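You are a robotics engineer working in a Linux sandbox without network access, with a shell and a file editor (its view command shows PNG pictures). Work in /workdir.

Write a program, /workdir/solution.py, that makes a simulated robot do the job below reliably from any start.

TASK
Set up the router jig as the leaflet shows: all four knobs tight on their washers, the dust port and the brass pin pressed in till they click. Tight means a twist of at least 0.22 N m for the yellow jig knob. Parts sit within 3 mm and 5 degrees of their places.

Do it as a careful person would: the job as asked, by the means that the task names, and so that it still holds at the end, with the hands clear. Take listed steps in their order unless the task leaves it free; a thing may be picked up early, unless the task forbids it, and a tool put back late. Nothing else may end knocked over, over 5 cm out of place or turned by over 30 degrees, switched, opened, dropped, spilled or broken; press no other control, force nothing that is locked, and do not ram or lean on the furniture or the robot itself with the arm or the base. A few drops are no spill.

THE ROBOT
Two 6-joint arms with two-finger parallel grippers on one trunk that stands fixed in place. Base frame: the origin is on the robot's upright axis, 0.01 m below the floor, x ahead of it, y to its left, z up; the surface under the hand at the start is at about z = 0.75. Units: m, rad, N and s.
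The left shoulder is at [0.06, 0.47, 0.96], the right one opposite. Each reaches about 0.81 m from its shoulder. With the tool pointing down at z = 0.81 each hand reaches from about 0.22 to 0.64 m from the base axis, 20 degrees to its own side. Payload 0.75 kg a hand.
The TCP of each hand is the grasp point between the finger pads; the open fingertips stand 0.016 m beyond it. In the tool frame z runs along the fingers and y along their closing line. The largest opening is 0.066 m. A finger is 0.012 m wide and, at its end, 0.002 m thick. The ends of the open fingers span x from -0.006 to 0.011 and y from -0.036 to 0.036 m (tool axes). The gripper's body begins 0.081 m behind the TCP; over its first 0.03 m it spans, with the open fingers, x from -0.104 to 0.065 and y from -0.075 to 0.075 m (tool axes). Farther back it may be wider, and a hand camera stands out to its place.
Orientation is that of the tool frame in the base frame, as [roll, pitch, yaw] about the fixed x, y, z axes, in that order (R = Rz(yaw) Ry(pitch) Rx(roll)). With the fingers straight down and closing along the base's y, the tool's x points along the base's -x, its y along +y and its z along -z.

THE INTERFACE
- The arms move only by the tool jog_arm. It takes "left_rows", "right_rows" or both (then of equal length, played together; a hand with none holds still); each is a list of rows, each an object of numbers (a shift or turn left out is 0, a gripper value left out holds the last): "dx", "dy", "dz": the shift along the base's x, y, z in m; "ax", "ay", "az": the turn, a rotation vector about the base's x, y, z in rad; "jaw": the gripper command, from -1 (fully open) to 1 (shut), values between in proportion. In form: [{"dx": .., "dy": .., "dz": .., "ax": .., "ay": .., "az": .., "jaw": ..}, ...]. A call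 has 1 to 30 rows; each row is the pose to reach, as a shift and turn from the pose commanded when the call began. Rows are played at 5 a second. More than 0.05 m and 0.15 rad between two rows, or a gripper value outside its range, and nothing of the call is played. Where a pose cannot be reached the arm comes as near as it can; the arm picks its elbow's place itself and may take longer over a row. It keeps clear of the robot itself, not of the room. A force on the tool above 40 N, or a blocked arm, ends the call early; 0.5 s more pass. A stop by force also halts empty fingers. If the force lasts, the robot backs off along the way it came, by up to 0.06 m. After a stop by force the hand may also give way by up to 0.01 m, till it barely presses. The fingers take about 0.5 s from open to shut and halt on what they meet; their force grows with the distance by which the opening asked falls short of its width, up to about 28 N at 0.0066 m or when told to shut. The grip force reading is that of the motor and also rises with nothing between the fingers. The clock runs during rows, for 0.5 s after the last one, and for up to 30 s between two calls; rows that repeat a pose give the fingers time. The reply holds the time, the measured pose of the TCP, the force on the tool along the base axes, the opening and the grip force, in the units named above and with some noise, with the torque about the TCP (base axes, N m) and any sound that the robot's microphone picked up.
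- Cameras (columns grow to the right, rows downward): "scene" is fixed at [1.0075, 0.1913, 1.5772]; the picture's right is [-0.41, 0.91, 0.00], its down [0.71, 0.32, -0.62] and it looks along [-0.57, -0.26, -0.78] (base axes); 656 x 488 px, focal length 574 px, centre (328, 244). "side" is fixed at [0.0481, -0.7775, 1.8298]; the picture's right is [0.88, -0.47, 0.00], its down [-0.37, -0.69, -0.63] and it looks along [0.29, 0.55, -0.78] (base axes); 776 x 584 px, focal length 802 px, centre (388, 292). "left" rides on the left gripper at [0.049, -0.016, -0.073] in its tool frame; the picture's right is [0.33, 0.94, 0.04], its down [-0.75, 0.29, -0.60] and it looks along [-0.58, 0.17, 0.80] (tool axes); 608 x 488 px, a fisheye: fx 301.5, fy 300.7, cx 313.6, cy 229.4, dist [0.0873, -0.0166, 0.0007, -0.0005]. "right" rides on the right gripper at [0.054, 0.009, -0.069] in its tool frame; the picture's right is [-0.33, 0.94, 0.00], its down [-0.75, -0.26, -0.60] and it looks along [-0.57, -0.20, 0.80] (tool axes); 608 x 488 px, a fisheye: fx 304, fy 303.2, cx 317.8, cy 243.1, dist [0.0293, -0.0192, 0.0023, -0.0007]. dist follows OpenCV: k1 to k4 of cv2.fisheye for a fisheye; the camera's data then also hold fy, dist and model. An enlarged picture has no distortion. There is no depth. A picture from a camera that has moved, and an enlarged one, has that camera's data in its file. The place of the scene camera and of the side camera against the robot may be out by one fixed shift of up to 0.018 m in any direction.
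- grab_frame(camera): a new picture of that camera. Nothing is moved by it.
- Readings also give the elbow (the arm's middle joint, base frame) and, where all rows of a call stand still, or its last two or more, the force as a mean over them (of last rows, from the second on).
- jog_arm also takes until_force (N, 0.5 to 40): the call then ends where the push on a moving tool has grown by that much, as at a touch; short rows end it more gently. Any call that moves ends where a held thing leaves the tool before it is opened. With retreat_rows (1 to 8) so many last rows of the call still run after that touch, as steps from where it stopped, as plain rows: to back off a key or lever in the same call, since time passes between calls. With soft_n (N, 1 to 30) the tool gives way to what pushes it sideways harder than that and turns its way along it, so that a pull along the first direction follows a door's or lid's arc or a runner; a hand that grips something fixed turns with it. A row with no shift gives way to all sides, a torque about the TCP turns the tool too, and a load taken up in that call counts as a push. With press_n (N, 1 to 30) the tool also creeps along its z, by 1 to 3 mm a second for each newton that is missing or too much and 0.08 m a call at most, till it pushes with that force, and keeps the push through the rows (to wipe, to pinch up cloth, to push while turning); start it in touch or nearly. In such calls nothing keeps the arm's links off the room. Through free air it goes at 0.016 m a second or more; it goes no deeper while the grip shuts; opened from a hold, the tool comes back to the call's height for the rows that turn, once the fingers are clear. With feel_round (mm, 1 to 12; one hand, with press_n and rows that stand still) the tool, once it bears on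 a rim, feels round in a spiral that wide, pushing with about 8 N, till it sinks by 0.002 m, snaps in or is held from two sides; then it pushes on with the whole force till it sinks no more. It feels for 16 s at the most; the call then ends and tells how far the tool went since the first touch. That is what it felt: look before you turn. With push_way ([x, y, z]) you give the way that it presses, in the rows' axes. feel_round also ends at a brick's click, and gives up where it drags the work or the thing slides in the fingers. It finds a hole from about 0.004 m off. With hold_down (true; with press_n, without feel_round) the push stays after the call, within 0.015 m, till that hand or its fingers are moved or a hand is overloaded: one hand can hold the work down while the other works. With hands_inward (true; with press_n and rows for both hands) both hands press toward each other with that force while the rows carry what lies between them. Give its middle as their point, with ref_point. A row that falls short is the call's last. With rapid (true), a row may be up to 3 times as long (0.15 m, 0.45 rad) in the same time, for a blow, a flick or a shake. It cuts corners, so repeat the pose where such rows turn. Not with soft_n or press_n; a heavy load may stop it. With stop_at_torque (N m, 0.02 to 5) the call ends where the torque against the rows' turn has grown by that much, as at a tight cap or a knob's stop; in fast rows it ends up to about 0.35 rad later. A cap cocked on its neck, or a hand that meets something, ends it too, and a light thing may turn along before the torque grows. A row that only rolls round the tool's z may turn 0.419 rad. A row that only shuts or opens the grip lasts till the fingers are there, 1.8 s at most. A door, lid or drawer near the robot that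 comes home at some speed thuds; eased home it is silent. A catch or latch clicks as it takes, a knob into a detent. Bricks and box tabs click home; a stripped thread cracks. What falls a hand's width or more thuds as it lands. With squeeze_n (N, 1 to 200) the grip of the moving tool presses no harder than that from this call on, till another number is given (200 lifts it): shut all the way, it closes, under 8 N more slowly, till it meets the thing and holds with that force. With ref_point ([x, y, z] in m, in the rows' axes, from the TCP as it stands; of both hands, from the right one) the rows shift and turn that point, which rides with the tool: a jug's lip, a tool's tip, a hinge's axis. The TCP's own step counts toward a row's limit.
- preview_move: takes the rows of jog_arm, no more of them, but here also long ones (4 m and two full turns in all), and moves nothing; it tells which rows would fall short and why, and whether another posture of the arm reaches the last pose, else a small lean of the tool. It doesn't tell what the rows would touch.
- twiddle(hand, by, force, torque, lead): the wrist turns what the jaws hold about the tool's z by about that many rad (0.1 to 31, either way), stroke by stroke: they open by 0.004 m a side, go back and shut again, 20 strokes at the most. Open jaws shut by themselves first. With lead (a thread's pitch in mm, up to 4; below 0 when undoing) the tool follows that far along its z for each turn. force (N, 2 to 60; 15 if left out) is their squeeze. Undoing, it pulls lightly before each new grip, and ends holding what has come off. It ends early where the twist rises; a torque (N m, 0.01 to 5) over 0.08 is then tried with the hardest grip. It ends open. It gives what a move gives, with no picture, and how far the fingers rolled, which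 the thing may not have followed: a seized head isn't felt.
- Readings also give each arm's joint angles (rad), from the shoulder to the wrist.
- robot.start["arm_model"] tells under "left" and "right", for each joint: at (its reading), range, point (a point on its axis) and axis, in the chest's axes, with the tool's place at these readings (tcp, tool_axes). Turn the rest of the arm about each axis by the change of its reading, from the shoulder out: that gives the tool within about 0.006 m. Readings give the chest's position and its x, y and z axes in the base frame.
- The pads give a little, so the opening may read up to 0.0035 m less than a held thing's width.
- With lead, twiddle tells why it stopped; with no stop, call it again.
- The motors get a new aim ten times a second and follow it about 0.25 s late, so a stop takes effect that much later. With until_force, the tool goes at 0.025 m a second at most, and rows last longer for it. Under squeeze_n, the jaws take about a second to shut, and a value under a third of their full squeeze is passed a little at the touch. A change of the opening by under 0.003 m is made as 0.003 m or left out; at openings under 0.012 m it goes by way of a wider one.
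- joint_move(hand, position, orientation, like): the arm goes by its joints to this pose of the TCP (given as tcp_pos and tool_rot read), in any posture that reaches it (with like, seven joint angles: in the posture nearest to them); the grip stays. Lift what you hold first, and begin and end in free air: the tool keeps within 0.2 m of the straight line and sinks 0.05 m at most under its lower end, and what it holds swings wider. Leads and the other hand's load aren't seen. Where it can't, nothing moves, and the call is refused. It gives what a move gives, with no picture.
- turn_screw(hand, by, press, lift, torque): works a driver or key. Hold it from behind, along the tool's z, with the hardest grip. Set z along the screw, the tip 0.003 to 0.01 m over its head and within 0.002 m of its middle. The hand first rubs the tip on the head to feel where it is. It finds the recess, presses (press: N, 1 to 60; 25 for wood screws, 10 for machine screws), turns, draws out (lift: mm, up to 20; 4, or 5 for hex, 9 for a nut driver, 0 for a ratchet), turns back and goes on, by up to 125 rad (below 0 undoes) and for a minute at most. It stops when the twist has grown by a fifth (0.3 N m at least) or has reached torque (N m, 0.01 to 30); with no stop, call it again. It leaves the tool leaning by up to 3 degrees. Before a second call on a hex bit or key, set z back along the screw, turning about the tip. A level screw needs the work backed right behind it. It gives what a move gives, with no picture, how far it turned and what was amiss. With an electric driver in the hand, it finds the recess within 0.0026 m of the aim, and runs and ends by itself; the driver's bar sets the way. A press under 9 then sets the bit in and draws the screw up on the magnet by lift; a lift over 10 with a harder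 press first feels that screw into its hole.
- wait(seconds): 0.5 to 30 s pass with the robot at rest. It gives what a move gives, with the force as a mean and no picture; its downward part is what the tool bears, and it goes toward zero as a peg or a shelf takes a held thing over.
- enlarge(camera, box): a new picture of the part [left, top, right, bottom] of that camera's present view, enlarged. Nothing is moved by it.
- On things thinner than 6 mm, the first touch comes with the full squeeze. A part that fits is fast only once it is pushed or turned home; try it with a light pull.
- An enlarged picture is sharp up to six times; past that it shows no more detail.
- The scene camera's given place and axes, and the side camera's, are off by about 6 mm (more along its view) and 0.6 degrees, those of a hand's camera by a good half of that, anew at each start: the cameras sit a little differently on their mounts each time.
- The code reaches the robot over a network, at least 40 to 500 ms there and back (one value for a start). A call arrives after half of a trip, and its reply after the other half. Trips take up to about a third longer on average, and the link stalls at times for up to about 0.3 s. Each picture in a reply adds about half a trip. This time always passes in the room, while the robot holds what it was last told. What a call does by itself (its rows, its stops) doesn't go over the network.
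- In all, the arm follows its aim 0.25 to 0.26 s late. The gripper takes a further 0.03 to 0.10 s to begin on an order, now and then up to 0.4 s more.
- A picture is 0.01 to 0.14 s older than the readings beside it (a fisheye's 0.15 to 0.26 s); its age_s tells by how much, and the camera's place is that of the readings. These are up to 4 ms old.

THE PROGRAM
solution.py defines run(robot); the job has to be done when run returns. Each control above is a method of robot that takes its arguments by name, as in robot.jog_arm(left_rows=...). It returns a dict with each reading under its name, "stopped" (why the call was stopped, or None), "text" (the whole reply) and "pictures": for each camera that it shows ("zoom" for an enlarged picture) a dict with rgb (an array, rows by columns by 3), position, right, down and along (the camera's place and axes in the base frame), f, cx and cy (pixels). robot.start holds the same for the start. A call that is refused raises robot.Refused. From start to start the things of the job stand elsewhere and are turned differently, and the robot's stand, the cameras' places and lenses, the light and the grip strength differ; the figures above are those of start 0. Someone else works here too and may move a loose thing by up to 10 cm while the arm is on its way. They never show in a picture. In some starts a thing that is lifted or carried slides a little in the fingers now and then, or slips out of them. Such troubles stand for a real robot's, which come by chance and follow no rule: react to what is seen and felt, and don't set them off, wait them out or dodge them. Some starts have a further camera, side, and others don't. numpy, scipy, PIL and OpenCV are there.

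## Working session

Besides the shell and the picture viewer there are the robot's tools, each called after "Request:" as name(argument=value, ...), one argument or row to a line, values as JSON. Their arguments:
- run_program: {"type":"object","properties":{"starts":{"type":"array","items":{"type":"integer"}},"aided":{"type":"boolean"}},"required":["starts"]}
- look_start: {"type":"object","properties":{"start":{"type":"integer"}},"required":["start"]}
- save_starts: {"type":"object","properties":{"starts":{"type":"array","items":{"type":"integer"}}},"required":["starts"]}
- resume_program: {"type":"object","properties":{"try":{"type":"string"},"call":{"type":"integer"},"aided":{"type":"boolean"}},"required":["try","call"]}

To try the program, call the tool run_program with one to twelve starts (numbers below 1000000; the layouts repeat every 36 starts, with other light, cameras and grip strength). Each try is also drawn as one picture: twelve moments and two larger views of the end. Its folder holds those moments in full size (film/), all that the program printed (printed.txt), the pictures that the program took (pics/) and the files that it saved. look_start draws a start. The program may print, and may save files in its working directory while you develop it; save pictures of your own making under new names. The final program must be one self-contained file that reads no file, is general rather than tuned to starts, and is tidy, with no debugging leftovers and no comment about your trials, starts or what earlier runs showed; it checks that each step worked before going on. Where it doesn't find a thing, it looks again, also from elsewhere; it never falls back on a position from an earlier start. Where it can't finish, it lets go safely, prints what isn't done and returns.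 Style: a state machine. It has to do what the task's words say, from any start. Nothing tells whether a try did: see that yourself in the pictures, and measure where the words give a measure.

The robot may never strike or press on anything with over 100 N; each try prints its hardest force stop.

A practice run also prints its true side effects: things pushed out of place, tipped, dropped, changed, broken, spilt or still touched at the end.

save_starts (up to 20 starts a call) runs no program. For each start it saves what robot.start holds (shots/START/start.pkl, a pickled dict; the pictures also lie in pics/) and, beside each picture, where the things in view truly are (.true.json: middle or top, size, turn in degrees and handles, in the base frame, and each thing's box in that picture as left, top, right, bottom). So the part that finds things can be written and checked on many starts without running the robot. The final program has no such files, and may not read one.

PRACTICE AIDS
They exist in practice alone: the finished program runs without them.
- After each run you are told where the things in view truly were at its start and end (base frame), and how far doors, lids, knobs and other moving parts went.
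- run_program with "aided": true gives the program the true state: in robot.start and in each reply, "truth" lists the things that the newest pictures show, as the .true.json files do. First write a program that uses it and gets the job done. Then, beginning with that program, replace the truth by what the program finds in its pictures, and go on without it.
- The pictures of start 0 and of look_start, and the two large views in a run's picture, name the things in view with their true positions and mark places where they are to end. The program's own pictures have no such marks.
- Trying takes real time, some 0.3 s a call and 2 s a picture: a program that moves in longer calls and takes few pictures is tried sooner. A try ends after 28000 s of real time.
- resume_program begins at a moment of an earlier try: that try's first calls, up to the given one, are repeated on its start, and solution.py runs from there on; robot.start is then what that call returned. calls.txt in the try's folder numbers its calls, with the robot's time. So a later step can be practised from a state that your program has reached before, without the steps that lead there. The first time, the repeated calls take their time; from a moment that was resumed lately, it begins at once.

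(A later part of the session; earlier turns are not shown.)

```bash
cd /workdir && cat src/f_arm.py; cat exp/x.py exp/skip.py exp/build.sh exp/mk.sh; cat tmp/o.py
```

```text
# ---------------------------------------------------------------- one arm

class Setback(Exception):
    """A step that did not come out as planned."""


def camera_pose(picture):
    u, _, vt = np.linalg.svd(np.c_[picture["right"], picture["down"], picture["along"]])
    return pose(picture["position"], u @ vt)


class Arm:
    """Moves an arm to true poses, allowing for its joints' offsets and friction."""

    def __init__(self, robot, name):
        self.robot, self.name = robot, name
        start = robot.start
        self.chain = Chain(np.add(start["chest position"], start["arm_model"][name]["point"][1]))
        self.lens = start["pictures"][name]
        self.clicks = 0
        self.note(start)
        self.rated_mount = inv(self.chain.tool(self.reading)) @ camera_pose(self.lens)
        self.errors = np.zeros(12)
        self.aim, self.ways = None, np.zeros(6)
        self.opening = WIDEST

    def note(self, reply):
        self.reply = reply
        self.reading = np.delete(reply[self.name + "_joint angles"], 2)
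        self.width = reply[self.name + "_grip_width"]
        self.twist = -self.chain.tool(self.reading)[:3, 2] @ reply[self.name + "_moment"]
        self.clicks += bool(re.search("heard:.*(snap|click)", reply["text"]))

    @property
    def offsets(self):
        return self.errors[:6]

    @property
    def mount(self):
        return moved(self.rated_mount, self.errors[6:])

    @property
    def tool(self):
        return self.chain.tool(self.reading + self.offsets)

    @property
    def wound(self):
        """How far the last joint is turned clockwise, as seen along the tool."""
        return self.chain.side * self.reading[5]

    def joints(self, T):
        """The joint readings at which the tool truly is at T."""
        return self.chain.joints(T) - self.offsets

    def reaches(self, T, margin=0.0):
        q = self.joints(T)
        return ((q > LOWEST + margin) & (q < HIGHEST - margin)).all(-1)

    # ------------------------------------------------------------ moving

    def lag(self, q, ways):
        """How far the aim has to lead each joint when it turns these ways."""
        lever = norm((self.chain.tool(q)[:3, 3] - self.chain.shoulder)[:2])
        rising = np.array([2.5, 1 - 15 * lever, 2, 2.5, 3, 4]) * MM
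        falling = np.array([-2.5, -10 - 65 * lever, -11.5, -2.5, -5.5, -2]) * MM
        return (rising + falling) / 2 + ways * (rising - falling) / 2

    def resume(self):
        """Gives the arm a known aim again, where it stands."""
        self.aim, self.ways = self.reading + self.lag(self.reading, 0), np.zeros(6)
        self.anchor()

    def anchor(self):
        """Gives the aim as a whole, since the robot's sum of many steps strays from it."""
        T = self.chain.tool(self.aim)
        angles = Rotation.from_matrix(T[:3, :3]).as_euler("xyz")
        with contextlib.suppress(self.robot.Refused):
            self.note(self.robot.joint_move(hand=self.name, position=T[:3, 3].tolist(), orientation=angles.tolist(),
                                            like=np.insert(self.aim, 2, 0).tolist()))

    def jog(self, steps, opening=None, **options):
        """Plays steps from the present aim; tells whether all of them were played."""
        rows = [dict(zip(("dx", "dy", "dz", "ax", "ay", "az"), map(float, step))) for step in steps]
        if opening is not None:
            self.opening = float(np.clip(opening, 0, WIDEST))
            rows[0]["jaw"] = 1 - 2 * self.opening / WIDEST
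        self.note(self.robot.jog_arm(**{self.name + "_rows": rows}, **options))
        whole = not self.reply["stopped"] and "out of reach" not in self.reply["text"]
        if "press_n" in options or not whole:
            self.aim = None
        return whole

    def play(self, aims, opening=None):
        rows, before = [], self.aim
        for aim in aims:
            step = step_between(self.chain.tool(before), self.chain.tool(aim))
            count = int(max(norm(step[:3]) / 0.044, norm(step[3:]) / 0.135)) + 1
            rows += list(np.linspace(before, aim, count + 1)[1:])
            before = aim
        for batch in np.array_split(np.array(rows), (len(rows) + 21) // 22):
            origin = self.chain.tool(self.aim)
            if not self.jog([step_between(origin, T) for T in self.chain.tool(batch)], opening):
                raise Setback(f"the {self.name} arm's move ended early: {self.reply['stopped'] or 'out of reach'}")
            self.aim, opening = batch[-1], None

    def follow(self, path, opening=None):
        """Takes the joints through these readings."""
        if self.aim is None:
            self.resume()
        aims, before, ways = [], self.reading, self.ways
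        idle = np.abs(np.array(path) - before).max(0) < 0.6 * ENCODER
        surplus = np.clip(self.aim - before - self.lag(before, ways), -0.008, 0.008)
        for q in path:
            now = np.where(idle | (q == before), ways, np.sign(q - before))
            surplus = np.where(now == ways, surplus * np.exp(-np.abs(q - before) / 0.3), 0)
            aims.append(np.where(idle, self.aim, q + self.lag(q, now) + surplus))
            before, ways = q, now
        self.play(aims + aims[-1:], opening)
        self.ways = ways

    def line_to(self, goal, stride, least=0):
        """The joint readings along a straight line from here."""
        step = step_between(self.tool, goal)
        count = int(max(norm(step[:3]) / stride, norm(step[3:]) / 0.1, least)) + 1
        path = self.joints(np.array([moved(self.tool, step * k / count) for k in range(1, count + 1)]))
        if not ((path > LOWEST - 0.1) & (path < HIGHEST + 0.09)).all():
            raise Setback(f"the {self.name} arm can't follow a straight line there")
        return path

    def glide(self, goal, stride=0.012, opening=None):
        self.follow(self.line_to(goal, stride), opening)

    def wiggle(self, goal, radius):
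        """Moves along a straight line while the wrist swings the tips in small circles."""
        path = self.line_to(goal, 1.1 * MM, 7)
        angles = np.arange(len(path) - 1) * np.pi / 2.5
        levers = WRIST * np.array([max(np.sin(self.reading[4]), 0.5), 1])
        path[:-1, 3:5] += np.c_[np.cos(angles), np.sin(angles)] * radius / levers
        self.follow(path)

    def ease(self, goal):
        """Wiggles up or down to the goal in short stages, never forcing; tells whether it got there."""
        start = self.tool
        stages = int(abs((goal - start)[2, 3]) / 0.011) + 1
        for height in np.linspace((start - goal)[2, 3], 0, stages + 1)[1:]:
            for radius in (1.0 * MM, 2.2 * MM):
                self.wiggle(shifted(goal, EZ * height), radius)
                behind = ((self.tool - goal)[2, 3] - height) * np.sign((start - goal)[2, 3])
                if behind < 2.5 * MM:
                    break
            else:
                return False
        return True

    def trim(self, goal, point, tolerance=0.5 * MM, tries=3):
        """Brings a point of the tool to its goal, across the vertical by the wrist, which is finest."""
        for _ in range(tries):
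            here = apply(self.tool, point)
            miss = np.r_[apply(goal, point) - here, step_between(self.tool, goal)[3:]]
            if norm(miss[:2]) < tolerance and abs(miss[2]) < 2 * tolerance and norm(miss[3:]) < 25 * tolerance:
                return
            J = self.chain.jacobian(self.reading + self.offsets, here)
            change = self.joints(goal) - self.reading
            if np.isnan(change).any():
                return
            change[:3] *= np.abs(change[:3]) > 1.6 * ENCODER
            weights = np.array([1, 1, 0.3, 0.03, 0.03, 0.1])
            change[3:] += np.linalg.lstsq(J[:, 3:] * weights[:, None], (miss - J @ change) * weights, rcond=None)[0]
            self.follow([self.reading + change])

    def haul(self, tools):
        """Drags a load through these poses, leading it by as much as the joints give."""
        path = self.joints(tools)
        ways, strain = np.sign(path[-1] - self.reading), np.zeros(6)
        for k in range(len(path) + 4):
            q = path[min(k, len(path) - 1)]
            self.play([q + self.lag(q, ways) + strain] * 2)
            strain = np.clip(strain + 0.5 * (q - self.reading), -0.12, 0.12)
            if k >= len(path) - 1 and norm((self.tool - tools[-1])[:3, 3]) < 4 * MM:
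                break
        self.relax()

    def sink(self, goal):
        """Lowers the tool toward the goal till something bears it; gives the height that is left."""
        for height in np.arange((self.tool - goal)[2, 3], 0, -7 * MM)[1:].tolist() + [0]:
            self.glide(shifted(goal, EZ * height), 3 * MM)
            if (self.tool - goal)[2, 3] > height + 5 * MM:
                break
        return (self.tool - goal)[2, 3]

    def push(self, line, point, force):
        """Presses straight down with a point of the tool, on the vertical through its place at the pose line."""
        T = shifted(line, EZ * (apply(self.tool, point) - apply(line, point))[2])
        q = self.joints(T)
        torques = -force * self.chain.jacobian(q + self.offsets, apply(T, point))[2]
        self.play([q + self.lag(q, self.ways) + torques / STIFFNESS] * 2)

    def relax(self):
        """Stops pushing on whatever the tool touches."""
        if self.aim is None:
            self.resume()
        self.play([self.reading + self.lag(self.reading, 0)])
        self.ways = np.zeros(6)

    def roll(self, angle, pace, **options):
        """Turns the last joint alone, clockwise as seen along the tool; tells whether it went all the way."""
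        if self.aim is None:
            self.resume()
        angles = np.linspace(0, angle, int(abs(angle) / pace) + 2)[1:]
        if not self.jog(np.outer(angles, np.r_[0, 0, 0, self.chain.tool(self.aim)[:3, 2]]), **options):
            return False
        self.aim[5] += self.chain.side * angle
        return True

    def grip(self, opening):
        if not self.jog(np.zeros((2, 6)), opening):
            self.jog(np.zeros((2, 6)), opening)

    # ------------------------------------------------------------ looking

    def pixels(self, points):
        """Where points in the camera's frame fall in its fisheye picture."""
        lens, across = self.lens, lengths(points[..., :2]) + 1e-9
        angle = np.arctan2(across, points[..., 2])
        bent = angle * np.polyval(np.r_[lens["dist"][::-1], 1], np.minimum(angle, 1.3) ** 2)
        return points[..., :2] * (bent / across)[..., None] * [lens["f"], lens["fy"]] + [lens["cx"], lens["cy"]]

    @property
    def field(self):
        """The corners of the part of the picture that is used."""
        return np.array([[self.lens["cx"] - 240, 0], [self.lens["cx"] + 240, self.lens["cy"] + 170]])

    def look(self, points=None, pad=0.0):
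        """An undistorted picture of these points and the room within pad of them, or of everything."""
        low, high = self.field
        if points is not None:
            seen = apply(inv(self.tool @ self.mount), points)
            spots, border = self.pixels(seen), 6 + pad / lengths(seen).min() * self.lens["f"]
            middle, half = (spots.max(0) + spots.min(0)) / 2, np.maximum(np.ptp(spots, axis=0) / 2 + border, 40)
            low, high = np.clip(middle - half, low, high - 60), np.clip(middle + half, low + 60, high)
        reply = self.robot.enlarge(camera=self.name, box=[int(v) for v in (*low, *high)])
        return self.view(reply["pictures"]["zoom"], self.reading, self.width)

    def view(self, picture, reading, width):
        tool = self.chain.tool(reading + self.offsets)
        view = View(picture, tool @ self.mount, finger_shape(width).solids.at(tool, 0.7 * MM))
        view.source = self, picture, reading, width
        return view


class Calibration:
    """Finds the joints' offsets, the cameras' mounts and the jig's size from pictures of the base."""

    def __init__(self, arms):
        self.arms = arms
        self.scale = 0.96
        self.sightings = {arm: [] for arm in arms}
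        self.mounts = {}
        self.place = None

    def see_fingers(self, arm, views):
        views = [View(view.source[1], arm.rated_mount) for view in views]
        shape, prior = finger_shape(WIDEST), doubt(3 * MM, 0.004)
        starts = [locate(shape, [np.eye(4)], view, prior, 9 * MM).T for view in views]
        fit = best_of([refine(shape, T, views, prior, 7, anchor=np.eye(4)) for T in starts])
        if fit.support > 0.4:
            self.mounts[arm] = inv(fit.T) @ arm.rated_mount

    def see_base(self, view, guess):
        shape, prior = shape_of(BASE, self.scale), doubt(0.02, 0.1)
        fit = refine(shape, locate(shape, [guess], view, prior, 0.05).T, [view], prior, 12)
        arm, _, reading, _ = view.source
        self.place = np.r_[guess[:3, 3], heading(guess[:, 0])]
        if fit.support > 0.7:
            seen = inv(view.T) @ fit.T
            self.sightings[arm].append((reading, seen[:3, 3] / self.scale, seen[:3, :3]))

    def solve(self):
        """Sets the arms' errors and the scale, and gives the base's pose."""
        if min(map(len, self.sightings.values())) < 5:
            raise Setback("too few pictures show the base clearly")
        spreads = np.r_[np.full(6, 0.05), np.full(3, 3.5 * MM), np.full(3, 0.006)]
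        groups = [[np.array(column) for column in zip(*self.sightings[arm])] for arm in self.arms]

        def misses(x):
            scale, place = x[0], x[1:5]
            out = [[(scale - 0.96) / 0.04]]
            for arm, errors, (readings, positions, rotations) in zip(self.arms, x[5:].reshape(2, -1), groups):
                mount = moved(arm.rated_mount, errors[6:])
                out.append(errors / spreads)
                if arm in self.mounts:
                    tips = [pose(-PAD_CENTRE) @ M for M in (mount, self.mounts[arm])]
                    out.append(step_between(np.eye(4), tips[0] @ inv(tips[1])) / np.repeat([0.25 * MM, 0.005], 3))
                seen = arm.chain.tool(readings + errors[:6]) @ mount @ pose(positions * scale, rotations)
                turns = seen[:, :3, :3] @ spin(EZ, -place[3])
                turns = (turns - np.swapaxes(turns, 1, 2))[:, [2, 0, 1], [1, 2, 0]] / 2
                out += [(seen[:, :3, 3] - place[:3]).ravel() / (0.5 * MM), turns.ravel() / 0.003]
            return np.concatenate(out)

        x = np.concatenate([[self.scale], self.place] + [arm.errors for arm in self.arms])
        x = least_squares(misses, x, loss="soft_l1", f_scale=2.5, x_scale=0.01, max_nfev=40).x
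        x = least_squares(misses, x, loss="cauchy", f_scale=2.5, x_scale=0.01, max_nfev=20).x
        if np.median(np.abs(misses(x))) > 3:
            raise Setback("the pictures of the base don't agree")
        for arm, errors in zip(self.arms, x[5:].reshape(2, -1)):
            arm.errors = errors
        self.scale = float(x[0])
        return flat(x[1:4], x[4])



# ---- dev wrapper: logs to log.txt / pickles, overlays to seeNNN.jpg
import pickle, os, time, traceback, builtins
np.set_printoptions(suppress=True,precision=1,linewidth=170)
_LOG=open('log.txt','w',buffering=1); CALLS=[]; VIEWS=[]; CAL={}; NPIC=[0]; NCALL=[0]; _T0=time.time()
def log(*a): builtins.print(*a,file=_LOG)
def print(*a):
    log('>>',*a)
    if 'in its place.' not in str(a[0]): builtins.print(*[str(x)[:110] for x in a])
def pack(v):
    a,p,q,w=v.source
    return (a.name,{**p,'rgb':cv2.imencode('.jpg',p['rgb'],[1,95])[1]},q,w)
def overlay(view,shape,T,hiding):
    NPIC[0]+=1; img=view.rgb.copy()
    for u in view.project(apply(T,visible_outline(shape,T,view,8,hiding)[0])): cv2.circle(img,(int(u[0]*16),int(u[1]*16)),16,(255,0,255),-1,cv2.LINE_AA,4)
    cv2.imwrite(f'see{NPIC[0]:03d}.jpg',img[...,::-1],[1,70]); return NPIC[0]
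def after(owner,name):
    def deco(fn):
        old=getattr(owner,name) if owner else globals()[name]
        def new(*a,**k):
            r=old(*a,**k); fn(r,*a,**k); return r
        setattr(owner,name,new) if owner else globals().__setitem__(name,new)
    return deco
JOB=[None]
def kname(shape): return next((k.name for k in PARTS if JOB[0].site.shape(k) is shape),'jig')
@after(None,'match')
def _(fit,shape,guesses,view,prior,radius,hiding):
    n=overlay(view,shape,fit.T,hiding); d=step_between(guesses[0],fit.T)*1e3
    log(f'   #{n} {kname(shape)} sup={fit.support:.2f}/{fit.weakest:.2f} n={fit.points} d={d[:3]} {d[3:].round()}')
    if fit.support<.68: VIEWS.append(('match',pack(view),n,kname(shape),guesses,fit.T,hiding.planes))
@after(None,'tint_match')
def _(r,kind,shape,T,view,hiding):
    n=overlay(view,shape,T,hiding); f=refine(shape,T,[view],ON_TABLE,3,hiding); VIEWS.append(('identify',pack(view),n,kind.name,T,hiding.planes))
    log(f'   #{n} id {kind.name} sup={f.support:.2f} tint={r:.2f} at={T[:3,3]*1e3} tilt={tilt_of(T)/DEG:.0f} h={JOB[0].site.grounded(kind,T,view.eye)[1]*1e3:.1f}')
@after(Eyes,'identify')
def _(r,self,kind,T): log('     ->',round(r[0],2))
@after(None,'candidates')
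def _(r,kind,shape,view,centre,*a):
    if not hasattr(view,'logged'): view.logged=1; VIEWS.append(('scan',pack(view),centre))
    if kind is not BASE: log('   cand',len(VIEWS),kind.name,[round(float(s),2) for s,_ in r])
@after(Eyes,'gauge')
def _(r,self,seat): log('    offset',r*1e3,'tilt',round(tilt_of(self.held_pose)*1e3),'F',self.arm.reply[self.arm.name+'_wrist_force'])
LASTFITS=[]
@after(None,'refine')
def _(r,shape,T,views,prior,reach=12,hiding=None,anchor=None):
    if prior is ON_GUIDE: LASTFITS.append((r,shape,views[0],hiding))
@after(Eyes,'inspect')
def _(r,self,seat):
    f,shape,view,hiding=max(LASTFITS,key=lambda x:x[0].support); n=overlay(view,shape,f.T,hiding)
    log(f'   #{n} inspect',r is not None,f'sup={f.support:.2f} n={f.points}',self.offset(seat,f.T)*1e3,'tilt',round(tilt_of(f.T)*1e3))
    if f.support<.68: VIEWS.append(('inspect',pack(view),n,seat.kind.name,self.base,seat.spot,hiding.planes))
    LASTFITS.clear()
@after(Calibration,'solve')
def _(r,self):
    log('cal',self.scale,r[:3,3]*1e3,heading(r[:,0])/DEG,[len(s) for s in self.sightings.values()],len(self.mounts),*[a.errors*1e3 for a in self.arms])
    CAL.update(scale=self.scale,base=r,errors=[a.errors for a in self.arms],sightings=list(self.sightings.values()),mounts=[self.mounts.get(a) for a in self.arms])
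@after(None,'find_board')
def _(r,*a): log('board',round(r.support,2),r.T[:3,3]*1e3,heading(r.T[:,0])/DEG); CAL['board']=r.T
@after(Arm,'trim')
def _(r,self,goal,point,tol=0,tries=0):
    if tries>3: log('    trim',(apply(self.tool,point)-apply(goal,point))*1e3,step_between(goal,self.tool)[3:].round(3)*1e3,'call',NCALL[0])
@after(Arm,'jog')
def _(r,self,steps,opening=None,**o):
    R=self.reply; n=self.name; extra=[l for l in R['text'].split('\n') if not l.startswith(('left_','right_','chest','clock','left joints','right joints','stops so far'))]
    CALLS.append((NCALL[0],n,None if self.aim is None else self.aim.copy(),np.array(steps[-1]),self.reading,R[n+'_wrist_force'],R[n+'_moment'],self.width,o,extra))
    if o or not r or opening==0 or 'heard' in R['text']: log(f'    jog{NCALL[0]}',o or '',f'q6={self.reading[5]:.2f} w={self.width*1e3:.1f} g={R[n+"_grasp_force"]}','F',R[n+'_wrist_force'],'M',R[n+'_moment'],extra)
@after(Arm,'push')
def _(r,self,line,point,force): log('    push',force,'F',self.reply[self.name+'_wrist_force'],'tip',(apply(self.tool,point)-apply(line,point))*1e3,'lean',round(angle_between(line[:3,2],-EZ)/DEG))
@after(Hands,'pull')
def _(r,self,arm,tools): log('    base now',place_of(self.site.base)*[1e3,1e3,1/DEG])
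@after(Mover,'plan')
def _(r,self): log('    mover from',self.start*[1e3,1e3,1/DEG],[(p.seat.spot[:2],(p.places[-1]*[1e3,1e3,1/DEG]).round().tolist()) for p in r[0]],[p.kind.name for p in r[1]])
@after(Job,'plan')
def _(r,self,parts,seat=None,keep_off=()):
    m=self.move; log('    plan',parts[0].kind.name,'seat' if seat else 'park',*([m.arm.name,round(m.cost,1),'at',m.T[:3,3]*1e3,'lean',round(angle_between((m.T@m.grasp)[:3,2],-EZ)/DEG),'open',round(m.opening*1e3)] if r else ['NONE']))
@after(Planner,'destination')
def _(r,self,arm,grasp,**k): log('    dest',*([r[2],r[0][:3,3]*1e3,'lean',round(angle_between((r[0]@grasp)[:3,2],-EZ)/DEG),'cam',round((r[0]@grasp)[2,0],1)] if r else ['NONE']))
def _state(name):
    old=getattr(Job,name)
    def new(self):
        log(f'{name.upper()} {self.seat.kind.name if self.seat else ""} call={NCALL[0]} real={time.time()-_T0:.0f} cpu={time.process_time():.0f}')
        snapshot(self,name)
        try: r=old(self)
        except (Setback,self.robot.Refused): raise
        except Exception as e:
            log(traceback.format_exc()); raise Setback('CRASH '+repr(e))
        return State.FINISH if STOP(self,name) and r is not State.END else r
    setattr(Job,name,new)
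for _s in State:
    if _s is not State.END: _state(_s.name.lower())
class _P(pickle.Pickler):
    def persistent_id(s,o):
        if isinstance(o,Kind): return 'g:'+next(k for k,v in globals().items() if v is o)
        if isinstance(o,type) and globals().get(o.__name__) is o: return 'g:'+o.__name__
        if isinstance(o,_Count): return 'robot'
class _U(pickle.Unpickler):
    def persistent_load(s,p): return s.robot if p=='robot' else globals()[p[2:]]
import gzip
def snapshot(job,name):
    for a in job.arms: a.reply={k:v for k,v in a.reply.items() if k not in('pictures','truth')}; a.lens={**a.lens,'rgb':None}
    with gzip.open(f'state{NCALL[0]}.pkl','wb',1) as f: _P(f).dump((job,name,CAL,START[0]))
class Timeout(BaseException): pass
LIMIT=3600; START=[None]; RESUME=None
def STOP(job,name): return False
class _Count:
    def __init__(s,r): s.r=r
    def __getattr__(s,n):
        v=getattr(s.r,n)
        if n in('start','Refused'): return v
        if time.time()-_T0>LIMIT: raise Timeout()
        NCALL[0]+=1; return v
def MAIN(job,name): job.run(State[name.upper()])
def run(robot):
    if RESUME:
        u=_U(gzip.open(f'/workdir/runs/{RESUME[0]}/state{RESUME[1]}.pkl')); u.robot=_Count(robot); JOB[0],name,cal,START[0]=u.load(); CAL.update(cal); NCALL[0]=RESUME[1]
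    else:
        st=START[0]={k:v for k,v in robot.start.items() if k!='truth'}; st['pictures']={k:{**p,'rgb':None} for k,p in st['pictures'].items()}
        JOB[0],name=Job(_Count(robot)),'calibrate'
    try: MAIN(JOB[0],name)
    except Timeout: print('TIMEOUT')
    finally:
        pickle.dump(dict(calls=CALLS,views=VIEWS,start=START[0],**CAL),open('log.pkl','wb'))
        builtins.print(f'real {time.time()-_T0:.0f} cpu {time.process_time():.0f}')

# dev: skip seats
S_=int(os.getcwd().split('start')[-1])
ONLY={}
@after(Job,'calibrate')
def _(r,self):
    if S_ in ONLY:
        for k,s in enumerate(self.site.seats): s.done=k not in ONLY[S_]
@after(Job,'recover')
def _(r,self):
    if self.seat and self.seat.setbacks>5 and not self.hands.part:
        print('SKIP',self.seat.kind.name); gone=[self.seat]
        for s in self.site.seats:
            if s is self.seat or s.under in gone: s.done=True; gone.append(s)
#!/bin/bash
# usage: exp/build.sh [extra files...]  -> solution.py
cd /workdir; cat src/*.py "$@" > solution.py; python3 -m py_compile solution.py && wc -l solution.py
#!/bin/bash
# exp/mk.sh SEED starts... : mock on two cores
cd /workdir; seed=$1; shift; A=(); B=(); k=0
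for s in "$@"; do if (( k++ % 2 )); then A+=($s); else B+=($s); fi; done
export OMP_NUM_THREADS=1; (python3 exp/mock.py $seed ${A[@]:-${B[0]}} & python3 exp/mock.py $seed ${B[@]}; wait) 2>&1 | cut -c1-120 | sed "s/\['The jig is set up.'\]/ok/" | sort -n
LIMIT=3000
```

```bash
cd /workdir && for s in 3 5 6 9 11 14; do tail -1 runs/014_start$s/printed.txt; wc -l < runs/014_start$s/calls.txt; done; cat exp/sum.py; cat exp/mock.py; df -h . | tail -1; du -sh runs
```

```text
real 3000 cpu 123
1312
real 3008 cpu 205
1529
real 1332 cpu 144
724
real 447 cpu 52
229
real 1350 cpu 109
796
real 1795 cpu 166
949
"python3 exp/sum.py RUN [from to] : one line per state"
import sys,re
L=open(f'/workdir/runs/{sys.argv[1]}/log.txt').read().split('\n')
if len(sys.argv)>2:
    a,b=int(sys.argv[2]),int(sys.argv[3]); on=False
    for l in L:
        m=re.match(r'[A-Z]+ .*call=(\d+)',l)
        if m: on=a<=int(m[1])<b
        if on and (len(sys.argv)<5 or re.search(sys.argv[4],l) or m or l.startswith('>>')): print(re.sub(r'\[ ','[',re.sub(r' +',' ',l)).replace(' ]',']').replace(',','')[:170])
else:
    out=[];last=None
    for l in L:
        m=re.match(r'([A-Z]+) (.*) call=(\d+) real=(\d+)',l)
        if m and m[1]!='CHOOSE':
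            if m[2]!=last: out.append(f'\n[{m[2][-5:]} t={m[4]}]'); last=m[2]
            out.append(m[1][:3].lower()+m[3])
        elif l.startswith('>> The'): out.append('OK')
        elif l.startswith('>>'): out.append('!')
    print(' '.join(out))
"kinematic mock: planning dead ends and crashes, no pictures"
exec(open('/workdir/exp/dev.py').read())
import os
os.makedirs('/tmp/mock',exist_ok=True); os.chdir('/tmp/mock')
class Rob:
    start=pickle.load(open('/workdir/shots/0/start.pkl','rb'))
    class Refused(Exception): pass
def m_follow(self,path,opening=None):
    path=np.array(path); assert not np.isnan(path).any()
    self.reading=path[-1]; self.aim=path[-1]
    if opening is not None: self.opening=self.width=opening
def m_grip(self,o):
    self.opening=o; self.width=o if o>0 else (J.move.width if CUR[0]=='take' else .007 if CUR[0]=='pull' else .034)
def m_roll(self,a,pace,**o):
    self.reading=self.reading+np.eye(6)[5]*a*self.chain.side; ROLL[0]+=a>0
    return not(o and ROLL[0]%6==0)
Arm.follow=m_follow; Arm.grip=m_grip; Arm.roll=m_roll; Arm.relax=Arm.anchor=lambda s:None; Hands.tighten=lambda s:True
Arm.haul=lambda s,tools:m_follow(s,s.joints(tools))
Eyes.see=lambda s,kind,g,*a,**k:g[0]
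Eyes.see_held=lambda s,view=None:None
def sb(s,radius=0): s.base=s.site.base
Eyes.see_base=sb
Eyes.gauge=lambda s,seat:s.offset(seat,s.held_pose)
Arm.push=lambda s,*a:setattr(s,"clicks",s.clicks+1)
Hands.inspect=lambda s,seat:(sb(s),shifted(s.site.goal(seat),EZ*.006*(bool(seat.kind.crown) and not seat.fast)))[1]
Eyes.scan=lambda s,spot,v:[]
CUR=['']; ROLL=[0]; N={}
for st in State:
    if st is State.END: continue
    def wrap_(name,old):
        def new(self): CUR[0]=name; N[name]=N.get(name,0)+1; return old(self)
        setattr(Job,name,new)
    wrap_(st.name.lower(),getattr(Job,st.name.lower()))
OUT=[]
import builtins
def print(*a):
    if 'in its place.' not in a[0]: OUT.append(a[0][:90].replace('Setback in ','').replace('there is no way to bring the','NOWAY'))
_dn=Job.draw_nearer
def dn(self,seats):
    r=_dn(self,seats)
    if r is None and not OUT: PICS[s]=plan_img(self.site)
    return r
Job.draw_nearer=dn; PICS={}
def plan_img(site):
    R=site.relief().layers[0]; h=np.clip((R-site.table)/.08,0,1)**.6
    img=cv2.applyColorMap((h*255).astype(np.uint8),cv2.COLORMAP_VIRIDIS)
    for a in J.arms:
        for r in (.6,.75): cv2.circle(img,tuple(int(v) for v in ((a.chain.shoulder[:2]-Relief.CORNER)/Relief.CELL)[::-1]),int(r/Relief.CELL),(200,200,200),1)
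    for p in site.loose:
        if p.kind is J.seat.kind: cv2.circle(img,tuple(int(v) for v in ((p.T[:2,3]-Relief.CORNER)/Relief.CELL)[::-1]),3,(0,0,255),-1)
    img=img[100:450,130:770][::-1,::-1].copy(); cv2.imwrite(f'/workdir/tmp/plan{s}.png',img)
seed=int(sys.argv[1])
for s in (map(int,sys.argv[2:]) if len(sys.argv)>2 else range(36)):
    rng=np.random.default_rng(seed*100+s); J=Job(Rob); N.clear(); OUT.clear(); t=time.time()
    for a in J.arms: a.errors[:6]=rng.normal(0,[.012,.012,.02,.04,.04,.04])
    site=truth_site(s,(seed%2,0))
    for p in site.loose:
        p.T=site.grounded(p.kind,p.T,p.T[:3,3]+EZ,[p])[0]; site.tread(p.kind,p.T)
    def cal(self=J):
        for a in J.arms: park(a,J.relief)
        J.site=site; J.hands=Hands(J.arms,site); J.hands.arm=J.arms[0]; return State.CHOOSE
    J.calibrate=cal
    J.run(); builtins.print(s,f"takes={N.get('take')} pulls={N.get('pull')} {time.time()-t:.0f}s",OUT[:3],OUT[-1] if len(OUT)>3 else '',flush=True)
/dev/vda        252G  4.2G   78G   6% /
2.5G	runs
```

```bash
cd /workdir && cat src/c_parts.py src/h_site.py
```

```text
# ---------------------------------------------------------------- the parts, in millimetres at full size

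FENCE_STUDS = [(110, 55), (-110, 55)]
COMB_STUDS = [(88, -38), (-52, -38)]
BIT_HOLE, PIN_HOLE, PORT_HOLE = (0, 32), (-132, 6), (0, 3)
BASE_HEIGHT, FENCE_HEIGHT, COMB_HEIGHT, WASHER_HEIGHT, BOARD_HEIGHT = 24, 40, 18, 9, 10
FENCE_STUD_HEIGHT, COMB_STUD_HEIGHT, DOWEL_HEIGHT, DOWEL_SPACING = 61.5, 39.6, 11.2, 42


def base_shape(scale):
    shape = Shape(scale).block(rectangle(-150, 150, -80, 80), 2.5 - BASE_HEIGHT, 0)
    shape.line(ring(circle(14.9, BIT_HOLE), 0), EZ, 2).line(ring(circle(4.1, PIN_HOLE), 0), EZ, 2)
    posts = [(spot, FENCE_STUD_HEIGHT) for spot in FENCE_STUDS] + [(spot, COMB_STUD_HEIGHT) for spot in COMB_STUDS]
    posts += [((x - DOWEL_SPACING, y), DOWEL_HEIGHT) for x, y in COMB_STUDS]
    for spot, top in posts:
        shape.lathe([(4, 0, None), (4, top - 1.6, 0), (2.6, top, 0)], spot)
    return shape


def fence_shape(scale):
    shape = Shape(scale).block(rectangle(-145, 145, -17, 17), 0, FENCE_HEIGHT)
    for x, _ in FENCE_STUDS:
        shape.line(ring(circle(4.5, (x, 0)), FENCE_HEIGHT), EZ, 3)
    shape.line(ring(circle(10.2, PORT_HOLE), FENCE_HEIGHT), EZ, 3)
    return shape.line([(-20, -17, 0), (-20, -17, 24), (20, -17, 24), (20, -17, 0)], -EY, 2, closed=False)


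def comb_shape(scale):
    shape = Shape(scale).block(rectangle(-64, 22, -16, 12), 0, COMB_HEIGHT)
    for x, (z, facing) in itertools.product((0, -DOWEL_SPACING), ((COMB_HEIGHT, EZ), (0, -EZ))):
        shape.line(ring(circle(4.5, (x, 0)), z), facing, 2)
    for k, x in enumerate(np.arange(22, -50, -7)):
        tooth = np.array([(x - 4, 12), (x, 12), (x - 13, 38), (x - 16, 38)])
        shape.block(tooth, 0, COMB_HEIGHT, 0.7 if k in (0, 10) else 0.12)
    return shape


def washer_shape(scale):
    shape = Shape(scale).lathe([(13.7, 0, 0), (14, 0.3, 1), (14, 8.7, 1), (13.7, WASHER_HEIGHT, 0)])
    return shape.line(ring(circle(4.45), WASHER_HEIGHT), EZ, 1.5).line(ring(circle(4.45), 0), -EZ, 1.5)


def knob_shape(scale):
    def star(radius):
        a = np.arange(72) * 2 * np.pi / 72
        return np.c_[np.cos(a), np.sin(a)] * (radius + 2.55 * np.cos(6 * a))[:, None]

    shape = Shape(scale).lathe([(11, 0, 0), (11, 9.2, None)])
    outer, inner = star(18.45), star(17.9)
    shape.loft([ring(inner, 9.2), ring(outer, 9.8), ring(outer, 22), ring(inner, 22.6)], [0.5, 0, 0, 0.5])
    core = circle(16, sides=12)
    shape.bulk(ring(core, 9.2), ring(core, 22.6))
    for k in range(3):
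        lobes = np.roll(outer, 4 - 12 * k, axis=0)[np.r_[0:9:2, 36:45:2]]
        shape.bulk(ring(lobes, 9.2), ring(lobes, 22.6))
    return shape.line(ring(circle(6.55), 22.6), EZ).line(ring(circle(4.3), 0), -EZ)


def pin_shape(scale):
    shape = Shape(scale).lathe([(2.7, -11, 0), (3.9, -9.8, 0), (3.9, 0, None)], weight=2)
    return shape.lathe([(7, 0, 0.5), (7, 29.7, 0), (6.2, 31.5, 0), (4.4, 32.3, 0)])


def port_shape(scale):
    shape = Shape(scale).lathe([(8.8, -10, 0), (9.9, -8.9, 0), (9.9, 0, None)], weight=1.5)
    shape.lathe([(15.5, 0, 0.3), (15.5, 3.6, 0.3)]).lathe([(13.5, 3.6, None), (13.5, 34, 0.3)])
    return shape.line(ring(circle(11), 34), EZ, 0.3)


def board_shape(scale):
    shape = Shape(scale).bulk(*(ring(rectangle(-420, 420, -165, 165), z) for z in (-BOARD_HEIGHT, 0)))
    shape.line(ring(rectangle(-417, 417, -162, 162), 0.1), EZ)
    for y, half in ((60, 17), (-40, 11)):
        shape.block(rectangle(-340 - half, -340 + half, y - half, y + half), 0, 12, 0.3)
    return shape


# ---------------------------------------------------------------- the gripper, in its tool frame

WIDEST = 0.066
TIP, TIP_EDGE = 16.9, (-0.85, 9.3)
PAD_CENTRE = np.array([4.2, 0, 11.9]) * MM
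LENS = np.array([52, 0, -71]) * MM


def finger_section(z, opening, side):
    """The outline of a finger at z millimetres along the tool."""
    back = (TIP - z) / (TIP + 20)
    inner, outer = opening / MM / 2 + np.array([-0.27 + 3.4 * min(back, 1), 0.5 + 15.5 * min(back, 1.7)])
    bulge = 12 * np.clip(back - 1, 0, 0.5)
    x0, x1 = TIP_EDGE[0] - 12.35 * back, TIP_EDGE[1] + 7.9 * back + bulge
    return ring(rectangle(x0, x1, *sorted((side * inner, side * outer))), z)


def finger_shape(opening):
    shape = Shape(1)
    for side in (1, -1):
        root, bulge, middle, tip = (finger_section(z, opening, side) for z in (-81, -40, -20, TIP))
        shape.loft([middle, tip], [None, 0]).bulk(middle, tip).bulk(root, bulge, middle)
    return shape


# ---------------------------------------------------------------- kinds of parts and their seats

ROUND = 24
ON_SIDE = spin(EY, np.pi / 2)
BY_ENDS = ON_SIDE @ spin(EZ, np.pi / 2)


@dataclass(frozen=True)
class Grip:
    """The deepest point of a pinch, the width there, and a frame with y across the pinch and z toward the hand."""
    point: tuple
    width: float
    cost: float = 0.0
    frame: np.ndarray = field(default_factory=lambda: np.eye(3))
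    on_axis: bool = False


@dataclass(frozen=True, eq=False)
class Kind:
    """A kind of part. Its tint is the range of log(red/green), log(green/blue) and brightness;
    lies lists the ways it can lie, the usual one first; a part that is pressed in
    has a crown: the height of its top, and the opening of the fingers that press on it."""
    name: str
    build: object
    sides: int
    tint: tuple
    grips: tuple = ()
    lies: tuple = (np.eye(3),)
    crown: tuple = ()


BOARD = Kind("parts board", board_shape, 1, ((-0.3, 0.03), (-0.1, 0.2), (40, 135)))
BASE = Kind("base", base_shape, 1, ((-0.05, 0.22), (0.05, 0.5), (120, 255)))
PIN = Kind("brass pin", pin_shape, ROUND, ((0.03, 0.4), (0.35, 1.1), (60, 190)),
           (Grip((-5.5, 0, 20), 14, 0, ON_SIDE), Grip((-3, 0, 20), 14, 3, ON_SIDE), Grip((-4, 0, 5), 14, 9, ON_SIDE),
            Grip((-4, 0, 10.6), 43.3, 5, BY_ENDS), Grip((0, 0, 14), 14)),
           (ON_SIDE.T, spin(EX, np.pi)), (32, 4))
PORT = Kind("dust port", port_shape, ROUND, ((-0.1, 0.2), (-0.15, 0.2), (5, 65)),
            (Grip((-6, 0, 21), 27, 0, ON_SIDE), Grip((-2.5, 0, 21), 27, 4, ON_SIDE), Grip((-10, 0, 12), 44, 7, BY_ENDS),
             Grip((0, 0, 16), 27)),
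            (spin(EY, -93.8 * DEG), np.eye(3), spin(EX, np.pi)), (34, 22))
FENCE = Kind("fence", fence_shape, 1, ((0.2, 0.6), (0.2, 0.75), (70, 210)),
             (Grip((0, 0, 27), 34), Grip((-27, 0, 24), 34, 3), Grip((27, 0, 24), 34, 3)))
COMB = Kind("comb", comb_shape, 1, ((0.55, 1.5), (-0.15, 0.35), (50, 190)),
            (Grip((-21, 11, 4), 54), Grip((-21, 11, 8), 54, 1), Grip((-21, 11, 11.5), 54, 3),
             Grip((-2, 11, 7), 54, 3), Grip((-45, 11, 7), 54, 7)))
WASHER = Kind("washer", washer_shape, ROUND, ((-0.08, 0.12), (-0.08, 0.12), (165, 255)),
              (Grip((0, 0, 1.5), 28), Grip((0, 0, 4), 28, 3)), (np.eye(3), ON_SIDE.T))
KNOB = Kind("knob", knob_shape, 6, ((0.0, 0.4), (0.55, 2.0), (70, 220)),
            (Grip((0, 0, 11), 36.4, on_axis=True), Grip((0, 0, 10), 42, 7, spin(EZ, np.pi / 2))),
            tuple(spin(EX, angle * DEG) for angle in (0, 51, 90, 180)))


@functools.lru_cache(maxsize=40)
def shape_of(kind, scale):
    return kind.build(scale)


def lying(shape, rotations, spot):
    """Poses with these rotations that rest on the level of the spot, with their middles over it."""
    corners = shape.corners @ np.swapaxes(rotations, -1, -2)
    middle = (corners.min(-2) + corners.max(-2)) / 2
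    middle[..., 2] = corners[..., 2].min(-1)
    return pose(spot - middle, rotations)


def pinches(point, frame, leans, on_axis=False):
    """Tool poses that put the fingertips' lowest corner at the point, leaning about the line of the pinch."""
    lean, flip = lattice(leans, (0, np.pi)).T
    rotations = spin(EY, lean) @ spin(EZ, flip) @ DOWN
    corners = np.array([(x, 0, TIP) for x in TIP_EDGE]) * MM
    positions = -rotations @ (PAD_CENTRE * [not on_axis, 1, 1])
    positions[:, 2] = -(corners @ np.swapaxes(rotations, 1, 2))[..., 2].min(1)
    return pose(point, frame) @ pose(positions, rotations)


@functools.lru_cache(maxsize=40)
def grasps_of(kind, scale):
    """The tool's poses on a part of this kind, with the width and the cost of each."""
    poses, widths, costs = [], [], []
    body = hand_points(0)[2][0]
    for grip in kind.grips:
        tools = pinches(np.array(grip.point) * scale * MM, grip.frame, np.arange(-50, 51, 5) * DEG, grip.on_axis)
        free = [T for T in tools if shape_of(kind, scale).solids.gap(apply(T, body)).min() > 8 * MM]
        poses += free
        widths += [grip.width * scale * MM] * len(free)
        end_on = [unit(apply(T, LENS) - apply(T, PAD_CENTRE))[2] if kind.crown else 0 for T in free]
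        costs += [grip.cost + 12 * max(cosine - 0.8, 0) for cosine in end_on]
    return np.array(poses), np.array(widths), np.array(costs)


@dataclass(eq=False)
class Seat:
    """A part's place on the base, how far it slides down its guide to get there, and the seat below it."""
    kind: Kind
    spot: tuple
    depth: float
    under: object = None
    part: object = None
    fast: bool = False
    done: bool = False
    setbacks: int = 0
    takes: int = 0


@dataclass(eq=False)
class Part:
    kind: Kind
    T: np.ndarray
    failures: int = 0


def seats_in_order():
    """The seats in the order of the leaflet."""
    fence = Seat(FENCE, (0, FENCE_STUDS[0][1], 0), FENCE_STUD_HEIGHT)
    port = Seat(PORT, (PORT_HOLE[0], fence.spot[1] + PORT_HOLE[1], FENCE_HEIGHT), 10, fence)
    combs = [Seat(COMB, (*spot, 0), COMB_STUD_HEIGHT) for spot in COMB_STUDS]
    washers = [Seat(WASHER, (*spot, FENCE_HEIGHT), fence.depth - FENCE_HEIGHT, fence) for spot in FENCE_STUDS]
    washers += [Seat(WASHER, (*comb.spot[:2], COMB_HEIGHT), comb.depth - COMB_HEIGHT, comb) for comb in combs]
    knobs = [Seat(KNOB, (*w.spot[:2], w.spot[2] + WASHER_HEIGHT), w.depth - WASHER_HEIGHT, w) for w in washers]
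    return [Seat(PIN, (*PIN_HOLE, 0), 11), fence, port, *combs, *washers, *knobs]


# ---------------------------------------------------------------- what is known of the table

def backdrop(front, points=np.zeros((0, 3))):
    """A stepped slope that stands for the leaflet and all else behind the front line and these points."""
    clouds = []
    for y in np.arange(-0.75, 0.75, 0.03):
        foot = np.max(points[:, 0] + 0.02 - 0.3 * np.maximum(np.abs(points[:, 1] - y) - 0.05, 0),
                      initial=front[0, 3] + 0.045 + (front[1, 3] - y) * front[1, 0])
        for z in (0.02, 0.05, 0.09, 0.13, 0.18, 0.23, 0.29):
            clouds.append(lattice((foot + 0.5 * (z - 0.02), 1.1), (y - 0.016, y + 0.016), (front[2, 3] + z,)))
    return clouds


class Site:
    """Where the board, the base and the parts are believed to be."""

    def __init__(self, scale, board, base):
        self.scale, self.board, self.base = scale, board, base
        self.unit = scale * MM
        self.seats = seats_in_order()
        self.loose = []
        self.trodden = np.zeros((0, 3))
        self.jigs = {}
        self.tread(BASE, base)

    @property
    def table(self):
        return self.board[2, 3] - BOARD_HEIGHT * self.unit

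    def shape(self, kind):
        return shape_of(kind, self.scale)

    def goal(self, seat):
        return self.base @ pose(np.array(seat.spot) * self.unit)

    def middle(self, kind, T):
        corners = self.shape(kind).corners
        return apply(T, (corners.min(0) + corners.max(0)) / 2)

    def is_on_guide(self, kind, T):
        return any(seat.kind is kind and norm((self.goal(seat) - T)[:2, 3]) < 6 * MM for seat in self.seats)

    def missing(self, kind):
        """How many parts of this kind are neither on the jig nor known to lie anywhere."""
        return sum(s.kind is kind and not s.part for s in self.seats) - sum(p.kind is kind for p in self.loose)

    def tread(self, kind, T):
        """Notes that the room where this thing stands is not part of the backdrop."""
        self.trodden = np.r_[self.trodden, apply(T, self.shape(kind).corners)]

    def set_base(self, T):
        self.base = flat(np.r_[T[:2, 3], self.base[2, 3]], heading(T[:, 0]))

    def jig(self):
        """The shape of the base with the fence and the combs that are on it."""
        mounted = tuple(seat for seat in self.seats if seat.part and seat.kind.sides == 1)
        if mounted not in self.jigs:
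            self.jigs[mounted] = base_shape(self.scale)
            for seat in mounted:
                self.jigs[mounted].include(self.shape(seat.kind), seat.spot, 0.5)
        return self.jigs[mounted]

    def bodies(self, without=()):
        """The kind and the pose of everything on the board."""
        bodies = [(part.kind, part.T) for part in self.loose if part not in without]
        if BASE not in without:
            bodies += [(BASE, self.base)]
        for seat in self.seats:
            if seat.part and seat not in without:
                bodies += [(seat.kind, self.goal(seat) @ flat((0, 0, 0), turn * DEG))
                           for turn in ((0, 30) if seat.kind is KNOB else (0,))]
        return bodies

    def solids(self, without=(), grow=MM):
        return sum((self.shape(kind).solids.at(T, grow) for kind, T in self.bodies(without)), Solids())

    def clouds(self, without=()):
        """The corners of the convex bodies of everything on the board, its holders included."""
        holders = [apply(self.board, cloud) for cloud in self.shape(BOARD).clouds[1:]]
        return holders + [apply(T, cloud) for kind, T in self.bodies(without) for cloud in self.shape(kind).clouds]

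    def odds(self, variety):
        """Where a part is to be looked for: on the board, less so around it, and not where something else is."""
        def around(margin):
            return apply(self.board, slab + np.sign(slab) * [margin, margin, 0])

        slab = self.shape(BOARD).clouds[0]
        taken = [lattice((-0.2, 0.19), (-0.7, 0.7), (0.83, 0.875)), lattice((-0.2, 0.2), (-0.9, 0.9), (self.table,)),
                 apply(self.base, ring(circle(17, BIT_HOLE), 0) * self.unit), *self.clouds([BASE] if variety else [])]
        return [(around(1), 0), (around(0.11 + 0.05 * variety), 0.75), (around(0.01), 1)] + [(c, 0) for c in taken]

    def add(self, kind, T):
        """Notes a part that was found, unless something known is in its place."""
        if self.missing(kind) and (self.solids().gap(apply(T, self.shape(kind).inner)) < 0).mean() < 0.15:
            self.loose.append(Part(kind, T))
            self.tread(kind, T)

    def relief(self, without=(), inset=0.0):
        slab = self.shape(BOARD).clouds[0]
        away = self.board[:3, 1] * np.sign(self.board[0, 1])
        front = flat(self.board[:3, 3] + away * slab[:, 1].max(), heading(away))
        slab = apply(self.board, slab - np.sign(slab) * [inset, inset, 0])
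        return Relief(self.table, [slab, PLATFORM] + self.clouds(without) + backdrop(front, self.trodden))

    def grounded(self, kind, T, eye, without=()):
        """T slid along the line of sight till the part rests on what is under it, and how far it had to sink."""
        points = apply(T, self.shape(kind).points)
        heights = self.relief(without, inset=4 * MM).height(points)
        gaps = points[:, 2] - np.where(heights > points[:, 2] + 7 * MM, self.table, heights)
        sight = unit(self.middle(kind, T) - eye)
        return shifted(T, sight * np.clip(gaps.min(), -7 * MM, 7 * MM) / max(-sight[2], 0.5)), gaps.min()
```

```bash
cd /workdir && echo "LIMIT=4200" > tmp/o.py && exp/build.sh exp/x.py exp/skip.py tmp/o.py && rm -rf tmp/src_015 && cp -r src tmp/src_015 && (OMP_NUM_THREADS=1 nohup python3 exp/mock.py 1 > tmp/mock1.txt 2>&1 &)
```

```text
2544 solution.py
```

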